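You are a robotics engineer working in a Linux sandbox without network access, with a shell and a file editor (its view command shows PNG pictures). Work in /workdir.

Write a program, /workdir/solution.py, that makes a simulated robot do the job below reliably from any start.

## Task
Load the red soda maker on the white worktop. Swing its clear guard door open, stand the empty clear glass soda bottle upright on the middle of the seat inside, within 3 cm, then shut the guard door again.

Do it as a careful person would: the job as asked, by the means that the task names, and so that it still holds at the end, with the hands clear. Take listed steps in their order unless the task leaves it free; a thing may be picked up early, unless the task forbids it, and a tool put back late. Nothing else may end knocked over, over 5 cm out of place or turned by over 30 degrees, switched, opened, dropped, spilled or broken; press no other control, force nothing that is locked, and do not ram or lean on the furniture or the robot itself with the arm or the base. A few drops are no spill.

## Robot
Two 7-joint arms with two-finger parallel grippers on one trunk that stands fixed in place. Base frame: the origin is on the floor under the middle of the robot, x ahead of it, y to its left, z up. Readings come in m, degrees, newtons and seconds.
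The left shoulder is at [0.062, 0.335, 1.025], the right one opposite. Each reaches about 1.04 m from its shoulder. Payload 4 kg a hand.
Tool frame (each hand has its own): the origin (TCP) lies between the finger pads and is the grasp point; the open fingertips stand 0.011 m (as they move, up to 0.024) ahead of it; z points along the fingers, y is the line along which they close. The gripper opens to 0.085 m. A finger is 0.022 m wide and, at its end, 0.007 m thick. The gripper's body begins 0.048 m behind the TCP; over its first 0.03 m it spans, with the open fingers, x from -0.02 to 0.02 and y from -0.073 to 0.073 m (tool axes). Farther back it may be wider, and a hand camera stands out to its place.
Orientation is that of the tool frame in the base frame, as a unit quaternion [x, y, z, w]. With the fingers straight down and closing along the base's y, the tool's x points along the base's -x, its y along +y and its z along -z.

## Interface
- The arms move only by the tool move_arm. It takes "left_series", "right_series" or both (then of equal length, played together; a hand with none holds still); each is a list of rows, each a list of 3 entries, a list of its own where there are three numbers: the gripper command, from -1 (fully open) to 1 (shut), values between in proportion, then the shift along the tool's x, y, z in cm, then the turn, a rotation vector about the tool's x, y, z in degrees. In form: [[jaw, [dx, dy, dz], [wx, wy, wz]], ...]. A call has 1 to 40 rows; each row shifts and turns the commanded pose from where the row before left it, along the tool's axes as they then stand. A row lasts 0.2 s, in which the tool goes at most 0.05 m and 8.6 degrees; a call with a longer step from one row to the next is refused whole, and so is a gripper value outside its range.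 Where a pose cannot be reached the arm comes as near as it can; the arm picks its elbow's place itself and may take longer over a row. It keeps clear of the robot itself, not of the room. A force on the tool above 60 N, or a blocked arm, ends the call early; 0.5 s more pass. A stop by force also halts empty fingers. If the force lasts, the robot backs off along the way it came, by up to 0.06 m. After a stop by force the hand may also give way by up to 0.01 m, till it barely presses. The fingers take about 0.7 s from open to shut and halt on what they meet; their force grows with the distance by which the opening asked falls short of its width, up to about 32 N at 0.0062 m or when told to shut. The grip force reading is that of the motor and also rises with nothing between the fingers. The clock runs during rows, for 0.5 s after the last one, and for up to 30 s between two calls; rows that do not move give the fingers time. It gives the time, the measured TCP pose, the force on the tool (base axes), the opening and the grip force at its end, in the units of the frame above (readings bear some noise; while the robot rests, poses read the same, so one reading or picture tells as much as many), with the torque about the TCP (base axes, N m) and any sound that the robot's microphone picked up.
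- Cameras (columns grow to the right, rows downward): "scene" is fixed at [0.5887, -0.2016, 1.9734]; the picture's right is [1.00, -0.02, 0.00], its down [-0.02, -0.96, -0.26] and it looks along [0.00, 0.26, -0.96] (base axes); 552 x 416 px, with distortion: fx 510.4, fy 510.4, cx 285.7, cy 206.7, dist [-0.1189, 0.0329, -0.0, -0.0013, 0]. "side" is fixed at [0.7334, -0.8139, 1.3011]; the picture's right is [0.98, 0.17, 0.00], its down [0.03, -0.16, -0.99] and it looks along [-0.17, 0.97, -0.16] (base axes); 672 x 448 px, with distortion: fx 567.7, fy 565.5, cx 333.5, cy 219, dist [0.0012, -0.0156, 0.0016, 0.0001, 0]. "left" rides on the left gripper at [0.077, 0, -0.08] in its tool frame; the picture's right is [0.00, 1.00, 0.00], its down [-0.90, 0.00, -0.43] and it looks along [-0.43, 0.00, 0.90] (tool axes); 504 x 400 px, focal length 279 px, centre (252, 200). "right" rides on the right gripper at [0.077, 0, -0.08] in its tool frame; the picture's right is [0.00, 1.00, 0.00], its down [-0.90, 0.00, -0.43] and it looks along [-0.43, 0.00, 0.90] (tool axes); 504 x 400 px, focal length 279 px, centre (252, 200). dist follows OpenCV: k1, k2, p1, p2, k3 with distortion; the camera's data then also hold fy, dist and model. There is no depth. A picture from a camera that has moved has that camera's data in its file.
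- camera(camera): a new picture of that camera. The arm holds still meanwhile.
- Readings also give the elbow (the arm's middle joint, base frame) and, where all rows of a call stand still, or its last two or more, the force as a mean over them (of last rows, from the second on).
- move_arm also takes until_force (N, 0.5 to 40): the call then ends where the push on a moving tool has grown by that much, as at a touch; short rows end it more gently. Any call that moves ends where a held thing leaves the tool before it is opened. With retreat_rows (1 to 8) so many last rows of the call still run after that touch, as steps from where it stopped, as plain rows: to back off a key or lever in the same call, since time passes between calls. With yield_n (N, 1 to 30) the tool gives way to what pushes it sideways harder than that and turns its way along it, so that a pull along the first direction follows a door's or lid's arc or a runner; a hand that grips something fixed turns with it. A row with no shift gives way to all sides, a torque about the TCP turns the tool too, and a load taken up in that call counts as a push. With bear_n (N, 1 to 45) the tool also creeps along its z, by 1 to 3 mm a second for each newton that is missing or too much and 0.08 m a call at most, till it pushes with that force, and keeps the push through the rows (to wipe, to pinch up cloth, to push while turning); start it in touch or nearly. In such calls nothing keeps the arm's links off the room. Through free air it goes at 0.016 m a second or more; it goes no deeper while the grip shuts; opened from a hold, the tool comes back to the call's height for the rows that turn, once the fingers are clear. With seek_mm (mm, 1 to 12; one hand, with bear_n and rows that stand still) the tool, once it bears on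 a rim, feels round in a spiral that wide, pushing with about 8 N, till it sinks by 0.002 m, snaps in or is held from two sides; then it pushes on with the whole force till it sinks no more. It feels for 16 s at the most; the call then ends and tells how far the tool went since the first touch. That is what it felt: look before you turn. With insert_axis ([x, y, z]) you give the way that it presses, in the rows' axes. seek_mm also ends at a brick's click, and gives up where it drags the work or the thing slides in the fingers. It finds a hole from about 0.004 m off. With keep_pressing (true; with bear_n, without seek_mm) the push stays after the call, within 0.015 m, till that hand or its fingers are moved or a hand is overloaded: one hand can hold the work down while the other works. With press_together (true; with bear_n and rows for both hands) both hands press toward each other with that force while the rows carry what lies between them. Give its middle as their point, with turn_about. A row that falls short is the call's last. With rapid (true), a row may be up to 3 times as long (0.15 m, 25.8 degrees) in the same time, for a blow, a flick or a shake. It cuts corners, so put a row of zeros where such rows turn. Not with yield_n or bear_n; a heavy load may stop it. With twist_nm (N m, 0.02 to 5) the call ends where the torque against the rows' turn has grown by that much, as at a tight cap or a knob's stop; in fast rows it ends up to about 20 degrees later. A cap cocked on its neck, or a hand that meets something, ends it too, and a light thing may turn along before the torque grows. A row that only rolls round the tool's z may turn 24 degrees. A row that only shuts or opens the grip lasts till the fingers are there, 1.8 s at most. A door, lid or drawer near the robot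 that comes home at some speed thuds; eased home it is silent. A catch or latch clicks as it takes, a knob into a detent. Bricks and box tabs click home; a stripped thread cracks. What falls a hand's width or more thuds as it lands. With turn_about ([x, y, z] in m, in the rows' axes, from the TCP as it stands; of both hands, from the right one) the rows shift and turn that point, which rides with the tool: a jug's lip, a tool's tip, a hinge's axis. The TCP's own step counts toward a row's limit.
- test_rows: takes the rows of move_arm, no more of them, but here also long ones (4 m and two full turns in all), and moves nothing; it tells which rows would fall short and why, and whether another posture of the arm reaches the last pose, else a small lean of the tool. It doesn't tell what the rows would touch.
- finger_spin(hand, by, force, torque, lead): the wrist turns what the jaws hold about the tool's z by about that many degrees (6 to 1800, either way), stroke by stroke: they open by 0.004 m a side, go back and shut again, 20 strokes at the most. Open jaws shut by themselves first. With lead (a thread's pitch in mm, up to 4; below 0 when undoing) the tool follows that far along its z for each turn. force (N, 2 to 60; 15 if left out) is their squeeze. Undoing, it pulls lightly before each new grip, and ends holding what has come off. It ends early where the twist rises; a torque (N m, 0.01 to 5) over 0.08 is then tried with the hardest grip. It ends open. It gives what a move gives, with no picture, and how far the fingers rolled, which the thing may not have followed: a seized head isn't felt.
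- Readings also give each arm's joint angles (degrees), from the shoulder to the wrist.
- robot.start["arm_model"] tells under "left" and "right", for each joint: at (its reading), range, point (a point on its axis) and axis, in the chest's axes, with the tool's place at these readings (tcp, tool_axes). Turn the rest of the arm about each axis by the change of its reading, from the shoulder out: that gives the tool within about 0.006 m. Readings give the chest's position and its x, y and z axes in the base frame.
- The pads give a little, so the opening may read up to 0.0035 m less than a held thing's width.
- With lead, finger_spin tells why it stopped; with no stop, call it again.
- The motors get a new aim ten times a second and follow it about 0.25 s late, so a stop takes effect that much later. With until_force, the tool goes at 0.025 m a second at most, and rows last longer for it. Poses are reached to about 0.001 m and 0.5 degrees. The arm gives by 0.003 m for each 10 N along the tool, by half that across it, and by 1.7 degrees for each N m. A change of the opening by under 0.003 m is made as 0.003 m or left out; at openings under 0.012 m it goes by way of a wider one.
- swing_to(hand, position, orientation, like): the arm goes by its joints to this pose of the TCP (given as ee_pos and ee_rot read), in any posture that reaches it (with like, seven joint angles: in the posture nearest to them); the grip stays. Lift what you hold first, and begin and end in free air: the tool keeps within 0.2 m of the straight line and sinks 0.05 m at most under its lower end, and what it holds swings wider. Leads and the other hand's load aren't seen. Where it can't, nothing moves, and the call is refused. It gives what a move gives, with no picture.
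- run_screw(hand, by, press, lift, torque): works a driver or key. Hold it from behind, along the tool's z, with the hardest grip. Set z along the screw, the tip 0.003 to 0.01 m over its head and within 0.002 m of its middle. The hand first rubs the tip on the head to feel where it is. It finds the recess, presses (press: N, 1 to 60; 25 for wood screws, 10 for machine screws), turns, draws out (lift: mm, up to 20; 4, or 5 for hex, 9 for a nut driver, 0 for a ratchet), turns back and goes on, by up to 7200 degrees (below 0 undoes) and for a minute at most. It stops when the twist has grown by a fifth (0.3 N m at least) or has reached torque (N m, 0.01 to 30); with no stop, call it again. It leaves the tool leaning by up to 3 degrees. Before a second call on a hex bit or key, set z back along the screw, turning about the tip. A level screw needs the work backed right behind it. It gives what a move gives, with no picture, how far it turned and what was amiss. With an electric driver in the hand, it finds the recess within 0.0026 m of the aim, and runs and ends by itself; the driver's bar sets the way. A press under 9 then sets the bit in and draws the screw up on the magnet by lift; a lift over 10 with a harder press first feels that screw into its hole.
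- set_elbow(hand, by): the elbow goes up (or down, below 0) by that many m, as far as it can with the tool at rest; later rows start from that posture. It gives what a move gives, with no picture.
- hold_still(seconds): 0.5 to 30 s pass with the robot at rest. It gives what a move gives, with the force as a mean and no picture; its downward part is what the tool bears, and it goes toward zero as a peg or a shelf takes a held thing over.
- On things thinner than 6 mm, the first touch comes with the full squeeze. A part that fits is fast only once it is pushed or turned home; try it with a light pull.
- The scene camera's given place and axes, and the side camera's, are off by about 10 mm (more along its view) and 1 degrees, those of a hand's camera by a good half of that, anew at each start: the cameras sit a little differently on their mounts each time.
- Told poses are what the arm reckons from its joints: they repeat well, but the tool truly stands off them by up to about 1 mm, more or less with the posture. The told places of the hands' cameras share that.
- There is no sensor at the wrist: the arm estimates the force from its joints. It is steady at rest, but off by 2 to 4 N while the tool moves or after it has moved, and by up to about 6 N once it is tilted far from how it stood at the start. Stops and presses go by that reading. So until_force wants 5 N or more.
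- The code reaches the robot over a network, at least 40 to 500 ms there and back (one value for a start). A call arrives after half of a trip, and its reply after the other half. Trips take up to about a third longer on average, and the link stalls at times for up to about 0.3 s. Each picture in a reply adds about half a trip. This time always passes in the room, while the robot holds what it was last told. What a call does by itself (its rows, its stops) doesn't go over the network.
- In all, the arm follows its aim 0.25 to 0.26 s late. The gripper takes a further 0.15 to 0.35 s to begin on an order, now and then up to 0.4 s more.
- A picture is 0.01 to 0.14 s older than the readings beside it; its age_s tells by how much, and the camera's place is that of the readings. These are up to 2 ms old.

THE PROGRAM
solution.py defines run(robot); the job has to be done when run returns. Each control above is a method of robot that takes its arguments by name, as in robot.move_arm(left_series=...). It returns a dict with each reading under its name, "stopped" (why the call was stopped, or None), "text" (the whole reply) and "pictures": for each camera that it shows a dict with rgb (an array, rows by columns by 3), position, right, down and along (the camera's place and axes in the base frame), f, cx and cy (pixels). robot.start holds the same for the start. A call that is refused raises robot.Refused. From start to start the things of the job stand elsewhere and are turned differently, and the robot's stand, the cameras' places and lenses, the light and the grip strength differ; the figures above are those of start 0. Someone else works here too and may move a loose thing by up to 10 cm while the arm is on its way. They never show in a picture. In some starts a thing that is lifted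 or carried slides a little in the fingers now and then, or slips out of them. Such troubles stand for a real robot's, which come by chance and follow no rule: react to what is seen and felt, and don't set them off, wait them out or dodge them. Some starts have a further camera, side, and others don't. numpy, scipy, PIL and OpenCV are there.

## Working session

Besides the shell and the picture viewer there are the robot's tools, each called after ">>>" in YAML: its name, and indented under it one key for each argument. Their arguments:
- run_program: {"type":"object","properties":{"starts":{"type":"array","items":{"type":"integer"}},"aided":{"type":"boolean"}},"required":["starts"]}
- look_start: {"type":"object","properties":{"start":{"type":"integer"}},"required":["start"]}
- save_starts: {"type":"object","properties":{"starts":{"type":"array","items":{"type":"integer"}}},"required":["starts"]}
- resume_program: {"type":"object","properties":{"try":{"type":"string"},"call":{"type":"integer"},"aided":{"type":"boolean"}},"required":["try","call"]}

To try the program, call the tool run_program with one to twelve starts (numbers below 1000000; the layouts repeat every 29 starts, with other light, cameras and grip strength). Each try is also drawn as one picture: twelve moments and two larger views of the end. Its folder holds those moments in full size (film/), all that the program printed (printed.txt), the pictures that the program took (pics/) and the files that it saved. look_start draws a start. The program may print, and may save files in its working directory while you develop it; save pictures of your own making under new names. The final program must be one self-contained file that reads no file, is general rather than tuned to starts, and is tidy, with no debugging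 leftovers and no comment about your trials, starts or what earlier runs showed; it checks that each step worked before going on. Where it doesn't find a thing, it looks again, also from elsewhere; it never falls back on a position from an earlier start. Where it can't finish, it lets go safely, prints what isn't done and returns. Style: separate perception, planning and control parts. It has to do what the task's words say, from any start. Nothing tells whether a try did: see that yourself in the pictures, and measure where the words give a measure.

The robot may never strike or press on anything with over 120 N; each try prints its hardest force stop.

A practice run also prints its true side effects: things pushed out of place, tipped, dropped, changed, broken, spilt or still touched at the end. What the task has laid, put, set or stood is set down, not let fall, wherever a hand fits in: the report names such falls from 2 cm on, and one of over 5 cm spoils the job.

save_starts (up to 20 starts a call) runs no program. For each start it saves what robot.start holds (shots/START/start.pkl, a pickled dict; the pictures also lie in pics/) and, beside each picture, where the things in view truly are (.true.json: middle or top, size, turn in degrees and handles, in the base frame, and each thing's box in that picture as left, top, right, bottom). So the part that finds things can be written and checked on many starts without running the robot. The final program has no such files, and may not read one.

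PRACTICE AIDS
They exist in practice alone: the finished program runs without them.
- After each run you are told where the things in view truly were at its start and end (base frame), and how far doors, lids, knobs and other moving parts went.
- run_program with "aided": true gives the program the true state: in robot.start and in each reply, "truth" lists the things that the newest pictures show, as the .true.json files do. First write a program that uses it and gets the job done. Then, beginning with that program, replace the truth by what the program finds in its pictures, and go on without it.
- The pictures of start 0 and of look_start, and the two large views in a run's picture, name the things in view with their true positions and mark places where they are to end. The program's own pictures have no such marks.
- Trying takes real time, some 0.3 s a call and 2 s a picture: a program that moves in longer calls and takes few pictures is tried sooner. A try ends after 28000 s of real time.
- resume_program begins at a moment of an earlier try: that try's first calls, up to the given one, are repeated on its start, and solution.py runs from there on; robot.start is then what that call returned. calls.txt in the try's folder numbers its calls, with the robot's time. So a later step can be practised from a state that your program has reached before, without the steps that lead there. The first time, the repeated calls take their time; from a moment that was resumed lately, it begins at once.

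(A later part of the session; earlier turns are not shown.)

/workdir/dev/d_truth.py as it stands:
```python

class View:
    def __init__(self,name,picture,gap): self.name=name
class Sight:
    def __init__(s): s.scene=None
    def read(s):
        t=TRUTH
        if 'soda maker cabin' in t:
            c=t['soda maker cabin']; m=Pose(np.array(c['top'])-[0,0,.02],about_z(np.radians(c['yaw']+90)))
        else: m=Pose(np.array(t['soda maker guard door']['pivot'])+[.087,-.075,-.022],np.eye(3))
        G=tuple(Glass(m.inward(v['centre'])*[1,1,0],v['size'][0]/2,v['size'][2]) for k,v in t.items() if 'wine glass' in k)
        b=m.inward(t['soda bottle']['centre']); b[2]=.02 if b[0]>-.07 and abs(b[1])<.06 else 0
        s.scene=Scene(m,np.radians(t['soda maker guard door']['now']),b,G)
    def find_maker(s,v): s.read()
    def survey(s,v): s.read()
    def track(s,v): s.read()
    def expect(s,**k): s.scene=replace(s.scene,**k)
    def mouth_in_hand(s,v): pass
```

```bash
cd /workdir; ls; ls dev; cat dev/build.sh; wc -l dev/p*.py dev/d_*.py
```

```text
__pycache__
dev
pics
runs
shots
solution.py
start0
view
build.sh
common.py
d_log.py
d_truth.py
fitdims.py
geo.py
kin.py
lib0.py
m2.py
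m3.py
mounts.pkl
old_p2.py
p0_head.py
p1_shapes.py
p2_vision.py
p2a.py
p2b.py
p3_planning.py
p4_control.py
p5_job.py
slides.py
t1.py
t2.py
tload.py
tplan.py
x_slide.py
#!/bin/bash
cd /workdir/dev
case $1 in
 truth) cat p0_head.py p1_shapes.py d_truth.py p3_planning.py p4_control.py p5_job.py d_log.py > ../solution.py;;
 log) cat p0_head.py p1_shapes.py p2_vision.py p3_planning.py p4_control.py p5_job.py d_log.py > ../solution.py;;
 final) cat p0_head.py p1_shapes.py p2_vision.py p3_planning.py p4_control.py p5_job.py | grep -v 'print(f\?"DEV' > ../solution.py;;
esac
python -m py_compile ../solution.py && wc -l ../solution.py
   62 dev/p0_head.py
  106 dev/p1_shapes.py
  105 dev/p2_vision.py
  136 dev/p2a.py
  161 dev/p2b.py
  397 dev/p3_planning.py
   85 dev/p4_control.py
  198 dev/p5_job.py
   31 dev/d_log.py
   18 dev/d_truth.py
 1299 total
```

```bash
cd /workdir/dev; cat p0_head.py p1_shapes.py p2a.py p2b.py
```

```text
"""Load the soda maker: open its guard door, stand the bottle on the seat, shut the door.

Parts: shapes (what the things look like), perception (where they are), planning (how an
arm gets there), control (moving and checking) and the job itself.

The maker's frame has its origin on the worktop under the middle of the seat, x pointing
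into the cabin, y to the hinge side and z up. Lengths are in m, angles in radians.
"""
from dataclasses import dataclass, replace
from functools import cache
from itertools import product

import cv2
import numpy as np
from scipy import ndimage
from scipy.spatial.transform import Rotation

HANDS = ("left", "right")
UP = np.array([0.0, 0.0, 1.0])
DEGREE = np.pi / 180


class Trouble(Exception):
    """A step did not work out."""


def norm(vectors):
    return np.linalg.norm(vectors, axis=-1)


def about_z(angle):
    c, s = np.cos(angle), np.sin(angle)
    return np.array([[c, -s, 0.0], [s, c, 0.0], [0.0, 0.0, 1.0]])


@dataclass(frozen=True)
class Pose:
    pos: np.ndarray
    rot: np.ndarray

    def outward(self, points):
        """Points of this frame, given in the parent frame."""
        return np.asarray(points) @ self.rot.T + self.pos

    def inward(self, points):
        """Points of the parent frame, given in this frame."""
        return (np.asarray(points) - self.pos) @ self.rot

    def __matmul__(self, inner):
        return Pose(self.outward(inner.pos), self.rot @ inner.rot)

    def inverse(self):
        return Pose(-self.pos @ self.rot, self.rot.T)

    def moved(self, by):
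        return Pose(self.pos + by, self.rot)

    def backed(self, distance, rise=0.0):
        return self.moved(rise * UP - distance * self.rot[:, 2])


BASE = Pose(np.zeros(3), np.eye(3))


# ------------------------------------------------------------------ shapes

DARK, LIGHT, UNKNOWN = -1, 1, 0
WORKTOP_HEIGHT = 0.91
WORKTOP_AREA = np.array([[-0.44, -0.32], [0.10, 0.46]])
SEAT_HEIGHT = 0.02
HINGE = np.array([-0.087, 0.075, 0.0])
HANDLE = np.array([-0.0355, -0.135, 0.262])

# Boxes are (low corner, high corner, shade); those of the door are measured from the hinge.
PLATE_BOX = ((-0.0994, -0.0993, 0.000), (0.137, 0.0993, 0.004), DARK)
CABIN_BOXES = (
    ((-0.075, -0.074, 0.004), (0.077, 0.074, 0.020), DARK),
    ((-0.075, 0.065, 0.020), (0.077, 0.074, 0.478), DARK),
    ((-0.075, -0.074, 0.020), (0.077, -0.065, 0.478), DARK),
    ((0.065, -0.065, 0.020), (0.077, 0.065, 0.478), DARK),
    ((-0.075, -0.075, 0.478), (0.075, 0.075, 0.5575), DARK),
)
FRAME_BOXES = (
    ((0.000, -0.014, 0.021), (0.011, -0.001, 0.476), LIGHT),
    ((0.000, -0.1496, 0.021), (0.011, -0.1217, 0.476), LIGHT),
    ((0.000, -0.1217, 0.461), (0.011, -0.014, 0.476), LIGHT),
    ((0.000, -0.1217, 0.021), (0.011, -0.014, 0.0345), LIGHT),
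)
HANDLE_BOXES = (
    ((-0.039, -0.1385, 0.210), (-0.032, -0.1315, 0.290), DARK),
    ((-0.030, -0.1385, 0.1995), (0.000, -0.1315, 0.2065), DARK),
    ((-0.030, -0.1385, 0.2895), (0.000, -0.1315, 0.2965), DARK),
)

# Solids that the robot keeps clear of are (low corner, high corner, margin).
DOOR_SOLIDS = (
    ((0.000, -0.150, 0.021), (0.011, 0.000, 0.476), 0.0),
    ((-0.041, -0.140, 0.198), (0.000, -0.130, 0.298), 0.0),
)
FITTINGS = (
    ((-0.45, -1.50, -0.91), (0.20, 0.47, 0.00), 0.005),    # counter
    ((0.178, -1.50, 0.00), (0.60, 0.60, 1.60), 0.015),     # back wall
    ((-0.50, 0.466, -0.91), (0.20, 1.10, 1.40), 0.015),    # tall cabinet
    ((-0.19, -1.50, 0.55), (0.18, -0.08, 1.40), 0.015),    # wall cupboards
    ((-0.22, -0.08, 0.58), (0.18, 0.15, 0.80), 0.015),     # clamp lever
    ((-0.14, 0.18, 0.00), (0.08, 0.38, 0.14), 0.008),      # glass polisher
    ((-0.06, 0.24, 0.14), (0.03, 0.32, 0.30), 0.008),      # its mop
    ((0.05, -0.17, 0.00), (0.13, -0.075, 0.40), 0.010),    # gas cylinder
    ((-0.18, -0.62, 0.00), (0.15, -0.42, 0.32), 0.015),    # tap
)
LOOSE_THINGS_LAYER = ((-0.45, -0.33, 0.00), (0.10, 0.47, 0.255), 0.005)
TRUNK_SOLIDS = (
    ((-0.12, -0.46, 0.00), (0.16, 0.46, 0.75), 0.03),
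    ((-0.09, -0.04, 0.75), (0.00, 0.04, 1.50), 0.03),
    ((-0.10, -0.09, 1.47), (0.05, 0.09, 1.63), 0.03),
)

# Glassware, as (radius, height) pairs from the foot up.
BOTTLE = ((0.042, 0.0), (0.042, 0.158), (0.0345, 0.193), (0.0175, 0.226), (0.0175, 0.25))
BOTTLE_RADIUS, (NECK_RADIUS, BOTTLE_HEIGHT) = BOTTLE[0][0], BOTTLE[-1]


@dataclass(frozen=True)
class Glass:
    foot: np.ndarray
    radius: float
    height: float


@dataclass(frozen=True)
class Scene:
    """The maker in the base frame, its door's angle, and the glassware in the maker's frame."""
    maker: Pose
    door: float = 0.0
    bottle: np.ndarray = None
    glasses: tuple = ()


def door_frame(angle):
    return Pose(HINGE, about_z(-angle))


def fingertip(gap):
    """How far the fingertips stand ahead of the TCP at this opening."""
    return np.sqrt(0.057 ** 2 - (gap / 2 - 0.005) ** 2) - 0.032


def finger_boxes(gap):
    """The pads, and blanks that cover the links behind them, in the tool frame."""
    tip, inner = fingertip(gap) - 0.0018, gap / 2 - 0.0004
    left = (((-0.0106, inner, tip - 0.036), (0.0084, inner + 0.007, tip), DARK),
            ((-0.011, inner + 0.007, tip - 0.036), (0.014, inner + 0.018, tip - 0.001), UNKNOWN),
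            ((-0.022, inner - 0.006, -0.06), (0.022, 0.08, tip - 0.034), UNKNOWN))
    right = tuple(((lo[0], -hi[1], lo[2]), (hi[0], -lo[1], hi[2]), shade) for lo, hi, shade in left)
    return left + right


def hand_spheres(gap):
    """Rows of x, y, z and radius that cover the hand and its cameras, in the tool frame."""
    tip = fingertip(gap)
    pad = [(gap / 2 + 0.006, tip - back, 0.006) for back in (0.006, 0.018, 0.030)]
    knuckle = np.linspace((gap / 2 + 0.0255, tip - 0.051, 0.007), (0.0585 + 0.03 * gap, -0.064 - 0.25 * gap, 0.007), 5)
    side = [(x, *rest) for x in (-0.006, 0.006) for rest in (*pad, *knuckle)]
    side += [(0, gap / 2 + 0.016, tip - 0.040, 0.012), (0, 0.02, -0.078, 0.030), (-0.036, 0.015, -0.100, 0.017),
             (-0.036, 0.015, -0.120, 0.017), (0.060, 0.022, -0.155, 0.028)]
    middle = [(0.080, 0, -0.085, 0.022), (0.050, 0, -0.090, 0.025), (0, 0, -0.110, 0.040),
              (0, 0, -0.160, 0.048), (0, 0, -0.210, 0.048), (0, 0, -0.260, 0.048), (0, 0, -0.310, 0.060)]
    return np.vstack([side, np.multiply(side, (1, -1, 1, 1)), middle])


# ------------------------------------------------------------------ perception

@dataclass(frozen=True)
class Camera:
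    """A pinhole camera; the pose's axes are the picture's right, down and along."""
    pose: Pose
    focal: np.ndarray
    centre: np.ndarray

    def project(self, points):
        local = self.pose.inward(points)
        return local[..., :2] / np.maximum(local[..., 2:], 1e-3) * self.focal + self.centre

    def rays(self, pixels):
        flat = (pixels - self.centre) / self.focal
        return np.concatenate([flat, np.ones_like(flat[..., :1])], -1) @ self.pose.rot.T

    def remounted(self, error):
        return replace(self, pose=self.pose @ Pose(error[:3], Rotation.from_rotvec(error[3:]).as_matrix()))

    def within(self, frame):
        return replace(self, pose=frame.inverse() @ self.pose)


class View:
    """One undistorted picture, with the pose and opening of the hand that carried the camera, if any."""

    def __init__(self, name, picture, tool=None, gap=None):
        self.name, self.tool, self.gap = name, tool, gap
        focal = np.array([picture["f"], picture.get("fy", picture["f"])])
        centre = np.array([picture["cx"], picture["cy"]]) - 0.5
        axes = Rotation.from_matrix(np.array([picture[axis] for axis in ("right", "down", "along")]).T)
        self.told = Camera(Pose(np.array(picture["position"]), axes.as_matrix()), focal, centre)
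        self.rgb = np.ascontiguousarray(picture["rgb"], np.float32)
        self.size = np.array(self.rgb.shape[1::-1])
        if picture.get("dist") is not None:
            matrix = np.array([[focal[0], 0, centre[0]], [0, focal[1], centre[1]], [0, 0, 1]])
            maps = cv2.initUndistortRectifyMap(matrix, np.array(picture["dist"], float), None, matrix,
                                               self.size.tolist(), cv2.CV_32FC1)
            self.rgb = cv2.remap(self.rgb, *maps, cv2.INTER_CUBIC, borderMode=cv2.BORDER_REPLICATE).clip(0, 255)
        self.green = cv2.GaussianBlur(self.rgb[..., 1], (0, 0), 0.7)

    def shows(self, pixels, margin=1):
        return np.all((pixels >= margin) & (pixels <= self.size - 1 - margin), -1)

    def pick(self, layers, pixels, layer):
        """The values of a stack of pictures at the nearest pixels; zero outside the picture."""
        x, y = (np.clip(pixels[..., i] + 0.5, 0, self.size[i] - 1).astype(int) for i in (0, 1))
        return layers[layer, y, x] * self.shows(pixels)


def sample(image, pixels):
    return ndimage.map_coordinates(image, [pixels[..., 1], pixels[..., 0]], order=1, mode="nearest")


def grid(*axes):
    return np.stack(np.meshgrid(*axes, indexing="ij"), -1)


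def span(reach, step):
    return np.arange(-reach, reach + step / 2, step)


# Finding the maker by its colours

RED, WHITE, BLACK, NOT_RED, NOT_WHITE = range(5)


def colour_layers(view):
    red, green, blue = cv2.GaussianBlur(view.rgb, (0, 0), 1.5).transpose(2, 0, 1) + 4
    redness = np.clip((red / green - 2.0) * 2, -1, 1) * (red > 18)
    whiteness = np.minimum(np.clip((green - 105) / 30, -1, 1), np.clip((1.5 - red / blue) * 6, -1, 1))
    blackness = np.clip((70 - cv2.erode(red, np.ones((5, 5)))) / 25, -1, 1)
    return np.array([redness, whiteness, blackness, -redness, -whiteness])


def colour_marks():
    """Spots on and round the maker: place, the way that they face, colour and weight."""
    marks = []

    def mark(xs, ys, zs, facing, colour, weight):
        marks.extend((*point, *facing, colour, weight) for point in product(xs, ys, zs))

    across = (-0.055, 0.0, 0.055)
    mark(across, across, [0.558], UP, RED, 1.0)
    mark([-0.075], across, [0.49], (-1, 0, 0), RED, 1.0)
    mark([-0.112], np.linspace(-0.08, 0.08, 5), [0.0], (-1, 0, 1), WHITE, 1.0)
    mark([-0.094], np.linspace(-0.09, 0.09, 5), [0.004], (-1, 0, 0.3), BLACK, 1.0)
    mark([-0.087], [-0.02, 0.0, 0.02], [0.15, 0.35], (-1, 0, 0), NOT_WHITE, 0.5)
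    mark([-0.41, -0.30, -0.18], np.linspace(-0.28, 0.42, 6), [0.0], UP, WHITE, 0.7)
    mark([-0.48], np.linspace(-0.28, 0.35, 8), [0.0], (0.3, 0, 1), NOT_WHITE, 0.7)
    mark([-0.13], [0.20, 0.28, 0.36], [0.004], (-1, 0, 1), BLACK, 0.7)
    for side in (-1, 1):
        mark((-0.06, -0.02, 0.02), [side * 0.075], (0.04, 0.17, 0.3, 0.43, 0.53), (0, side, 0), RED, 0.7)
        mark((-0.09, -0.05, -0.01), [side * 0.09], [0.004], (0, side, 0), BLACK, 1.0)
        mark((-0.09, -0.05, -0.01), [side * 0.125], [0.0], (0, side, 0.1), WHITE, 1.0)
        mark(across, [side * 0.11], [0.558], UP, NOT_RED, 0.4)
    mark([-0.115], across, [0.558], (1, 0, 0.1), NOT_RED, 0.4)
    marks = np.array(marks)
    return marks[:, :3], marks[:, 3:6], marks[:, 6].astype(int), marks[:, 7]


def maker_at(x, y, yaw, z=WORKTOP_HEIGHT):
    return Pose(np.array([x, y, z]), about_z(yaw))


def locate_maker(views):
    """The x, y and yaw at which the maker's colours fit the pictures best."""
    points, facing, colours, weights = colour_marks()
    layers = [colour_layers(view) for view in views]

    def scores(places, yaw):
        rot, total = about_z(yaw), np.zeros(len(places))
        spots = points @ rot.T + np.c_[places, np.full(len(places), WORKTOP_HEIGHT)][:, None]
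        for view, layer in zip(views, layers):
            seen = np.sum((view.told.pose.pos - spots) * (facing @ rot.T), -1) > 0
            total += (view.pick(layer, view.told.project(spots), colours) * seen) @ weights
        return total

    def best(places, yaws):
        table = np.array([scores(places, yaw) for yaw in yaws])
        row, column = np.unravel_index(np.argmax(table), table.shape)
        return table[row, column], places[column], yaws[row]

    places = grid(np.arange(0.0, 1.25, 0.03), span(1.2, 0.03)).reshape(-1, 2)
    places = places[np.abs(norm(places) - 0.9) < 0.35]
    bearings = np.arctan2(places[:, 1], places[:, 0])
    rough = [best(places[np.abs(bearings - yaw) < 60 * DEGREE], [yaw]) for yaw in span(96, 8) * DEGREE]
    nearby = grid(span(0.04, 0.008), span(0.04, 0.008)).reshape(-1, 2)
    fine = [best(place + nearby, yaw + span(6, 1.5) * DEGREE)
            for _, place, yaw in sorted(rough, key=lambda fit: -fit[0])[:4]]
    score, place, yaw = max(fine, key=lambda fit: fit[0])
    print("DEV colour score", round(score, 1))
    return (*place, yaw)


# Fitting the maker, its door and the cameras' mounts to the edges in the pictures

MAKER, DOOR, FINGERS = range(3)


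def cast(camera, pixels, solids):
    """Shade and depth of the nearest box behind each pixel; empty space counts as light."""
    rays = camera.rays(pixels)
    shade, depth = np.full(len(rays), LIGHT), np.full(len(rays), np.inf)
    for frame, parts in solids:
        start, local = frame.inward(camera.pose.pos), rays @ frame.rot + 1e-12
        for lo, hi, part_shade in parts:
            a, b = (lo - start) / local, (hi - start) / local
            enter, leave = np.minimum(a, b).max(1), np.maximum(a, b).min(1)
            hit = (enter < leave) & (enter > 0) & (enter < depth)
            shade[hit], depth[hit] = part_shade, enter[hit]
    return shade, depth


@cache
def box_edges(parts, spacing):
    """Points along the edges of boxes, and the direction of the edge at each."""
    points, directions = [], []
    for lo, hi, shade in parts:
        size = np.subtract(hi, lo)
        for axis in np.flatnonzero((size > 1.5 * spacing) & (shade != UNKNOWN)):
            count = int(size[axis] / spacing)
            for corner in ((0, 0, 0), (0, 0, 1), (0, 1, 0), (0, 1, 1)):
                shares = np.tile(np.roll(corner, axis), (count, 1)).astype(float)
                shares[:, axis] = (np.arange(count) + 0.5) / count
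                points.append(lo + shares * size)
                directions.append(np.tile(np.eye(3)[axis], (count, 1)))
    return np.vstack(points), np.vstack(directions)


def visible_edges(view, camera, solids, which):
    """Edge points of one solid that part dark from light: its points, their pixels, normals toward the light."""
    frame, parts = solids[which]
    body, handle = [part for part in parts if part not in HANDLE_BOXES], [part for part in parts if part in HANDLE_BOXES]
    sets = [box_edges(tuple(some), spacing) for some, spacing in (
        (body, 0.003 if which == FINGERS else 0.010), (handle, 0.004)) if some]
    points, directions = map(np.vstack, zip(*sets))
    pixels = camera.project(frame.outward(points))
    along = camera.project(frame.outward(points + 1e-3 * directions)) - pixels
    normals = along[:, ::-1] * (1, -1) / (norm(along)[:, None] + 1e-12)
    shade_ahead, depth_ahead = cast(camera, pixels + 0.1 * normals, solids)
    shade_behind, depth_behind = cast(camera, pixels - 0.1 * normals, solids)
    depth = camera.pose.inward(frame.outward(points))[:, 2]
    keep = (shade_ahead * shade_behind < 0) & (np.minimum(depth_ahead, depth_behind) > depth - 0.006)
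    keep &= view.shows(pixels, 4)
    return points[keep], pixels[keep], (normals * shade_ahead[:, None])[keep]


def contrast_along(view, pixels, normals, width=1.0):
    dark, light = sample(view.green, pixels - width * normals), sample(view.green, pixels + width * normals)
    return (light - dark) / (light + dark + 30)


def edge_offsets(view, pixels, normals, reach):
    """Offset along each normal to the likeliest step from dark to light, and that step's contrast."""
    steps = span(reach + 1.0, 0.5)
    profile = sample(view.green, pixels[:, None] + steps[:, None] * normals[:, None])
    rise = profile[:, 2:] - profile[:, :-2]
    contrast = (rise / (profile[:, 2:] + profile[:, :-2] + 30))[:, 1:-1]
    steps, before, here, after = steps[2:-2], rise[:, :-2], rise[:, 1:-1], rise[:, 2:]
    contrast = np.where((here >= before) & (here > after), contrast, 0)
    best = np.argmax(np.minimum(contrast, 0.12) * np.exp(-0.7 * (steps / reach) ** 2), 1)
    before, here, after, contrast = (a[np.arange(len(best)), best] for a in (before, here, after, contrast))
    shift = 0.25 * (after - before) / np.maximum(2 * here - before - after, 1e-6)
    return steps[best] + np.clip(shift, -0.5, 0.5), contrast


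def common_shift(view, pixels, normals, reach):
    """The shift in the picture that lays most of these edges on real ones."""
    shifts = grid(span(reach, 1.5), span(reach, 1.5)).reshape(-1, 2)
    contrast = contrast_along(view, pixels + shifts[:, None], normals, 1.5)
    return shifts[np.argmax(np.clip(contrast, -0.2, 0.2).sum(1))]


class MakerFit:
    """A Kalman filter over the maker's x, y, z and yaw, the door's angle and six errors for each camera's mount."""
    MAKER_SPREAD, DOOR_SPREAD = (0.015, 0.015, 0.002, 2.5 * DEGREE), 3 * DEGREE
    DRIFT = (0.0007, 0.0007, 0.0005, 0.1 * DEGREE, 0.3 * DEGREE)
    HAND_MOUNT_SPREAD = (0.004,) * 3 + (0.5 * DEGREE,) * 3
    FIXED_MOUNT_SPREAD = (0.010, 0.010, 0.020) + (1.0 * DEGREE,) * 3

    def __init__(self, cameras, x, y, yaw):
        self.slots = {name: np.arange(5 + 6 * i, 11 + 6 * i) for i, name in enumerate(cameras)}
        self.state = np.r_[x, y, WORKTOP_HEIGHT, yaw, np.zeros(1 + 6 * len(cameras))]
        mounts = [self.HAND_MOUNT_SPREAD if name in HANDS else self.FIXED_MOUNT_SPREAD for name in cameras]
        self.covariance = np.diag(np.r_[self.MAKER_SPREAD, self.DOOR_SPREAD, np.ravel(mounts)] ** 2)
        self.aligned = set()

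    @property
    def maker(self):
        return maker_at(*self.state[[0, 1, 3, 2]])

    @property
    def door(self):
        return self.state[4]

    def reset_door(self, angle):
        self.state[4] = angle
        self.covariance[4, :] = self.covariance[:, 4] = 0
        self.covariance[4, 4] = self.DOOR_SPREAD ** 2

    def camera(self, view):
        return view.told.remounted(self.state[self.slots[view.name]])

    def stage(self, view, state):
        """The camera and the solids in its view, were the state like this."""
        maker = maker_at(*state[[0, 1, 3, 2]])
        solids = [(maker, (PLATE_BOX, *CABIN_BOXES)), (maker @ door_frame(state[4]), FRAME_BOXES + HANDLE_BOXES)]
        if view.tool is not None:
            solids.append((view.tool, finger_boxes(view.gap)))
        return view.told.remounted(state[self.slots[view.name]]), solids

    def evidence(self, view, state, which, reach, search):
        """The information and its pull on the state that one solid's edges give, and the share that was found."""
        camera, solids = self.stage(view, state)
        points, pixels, normals = visible_edges(view, camera, solids, which)
        if len(points) < 8:
            return 0.0, 0.0, 0
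        shift = common_shift(view, pixels, normals, search) if search else np.zeros(2)
        offsets, contrast = edge_offsets(view, pixels + shift, normals, reach)
        weights = (contrast > 0.035) / (1 + (offsets / (0.35 * reach)) ** 2) ** 2
        slopes = np.zeros((len(points), len(state)))
        for i in (*range(5), *self.slots[view.name]):
            camera, solids = self.stage(view, state + 1e-5 * np.eye(len(state))[i])
            slopes[:, i] = np.sum((camera.project(solids[which][0].outward(points)) - pixels) * normals, 1) / 1e-5
        blur = 0.5 + 0.0006 * camera.focal[0] / camera.pose.inward(solids[which][0].outward(points))[:, 2]
        weighted = slopes.T * weights / blur ** 2 * min(1, 25 / len(points))
        return weighted @ slopes, weighted @ (offsets + normals @ shift), weights.sum()

    def update(self, views):
        """Take in views of one moment; tells how many edge points bore the fit out."""
        prior = np.linalg.inv(self.covariance + np.diag(np.r_[self.DRIFT, np.zeros(len(self.state) - 5)] ** 2))
        state = self.state
        for search, reach in ((21, 4), (0, 6), (0, 4), (0, 3), (0, 2), (0, 2)):
            information, pull, found = prior.copy(), prior @ (self.state - state), 0
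            for view, which in product(views, (MAKER, DOOR, FINGERS)):
                rough = search if view.name not in self.aligned else 0
                if (which == FINGERS and (view.gap or 0) < 0.08) or (which == DOOR and rough):
                    continue
                more, push, count = self.evidence(view, state, which, reach, rough)
                information, pull, found = information + more, pull + push, found + count * (which != FINGERS)
            state = state + np.linalg.solve(information, pull)
        self.state, self.covariance = state, np.linalg.inv(information)
        self.aligned |= {view.name for view in views}
        return found

    def door_scores(self, views, angles):
        """How well the door's edges are borne out at each of these angles."""
        scores = np.zeros(len(angles))
        for view, (i, angle) in product(views, enumerate(angles)):
            camera, solids = self.stage(view, np.r_[self.state[:4], angle, self.state[5:]])
            _, pixels, normals = visible_edges(view, camera, solids, DOOR)
            scores[i] += np.sum(np.clip(contrast_along(view, pixels, normals, 1.5), -0.03, 0.15) - 0.04)
        return scores
```

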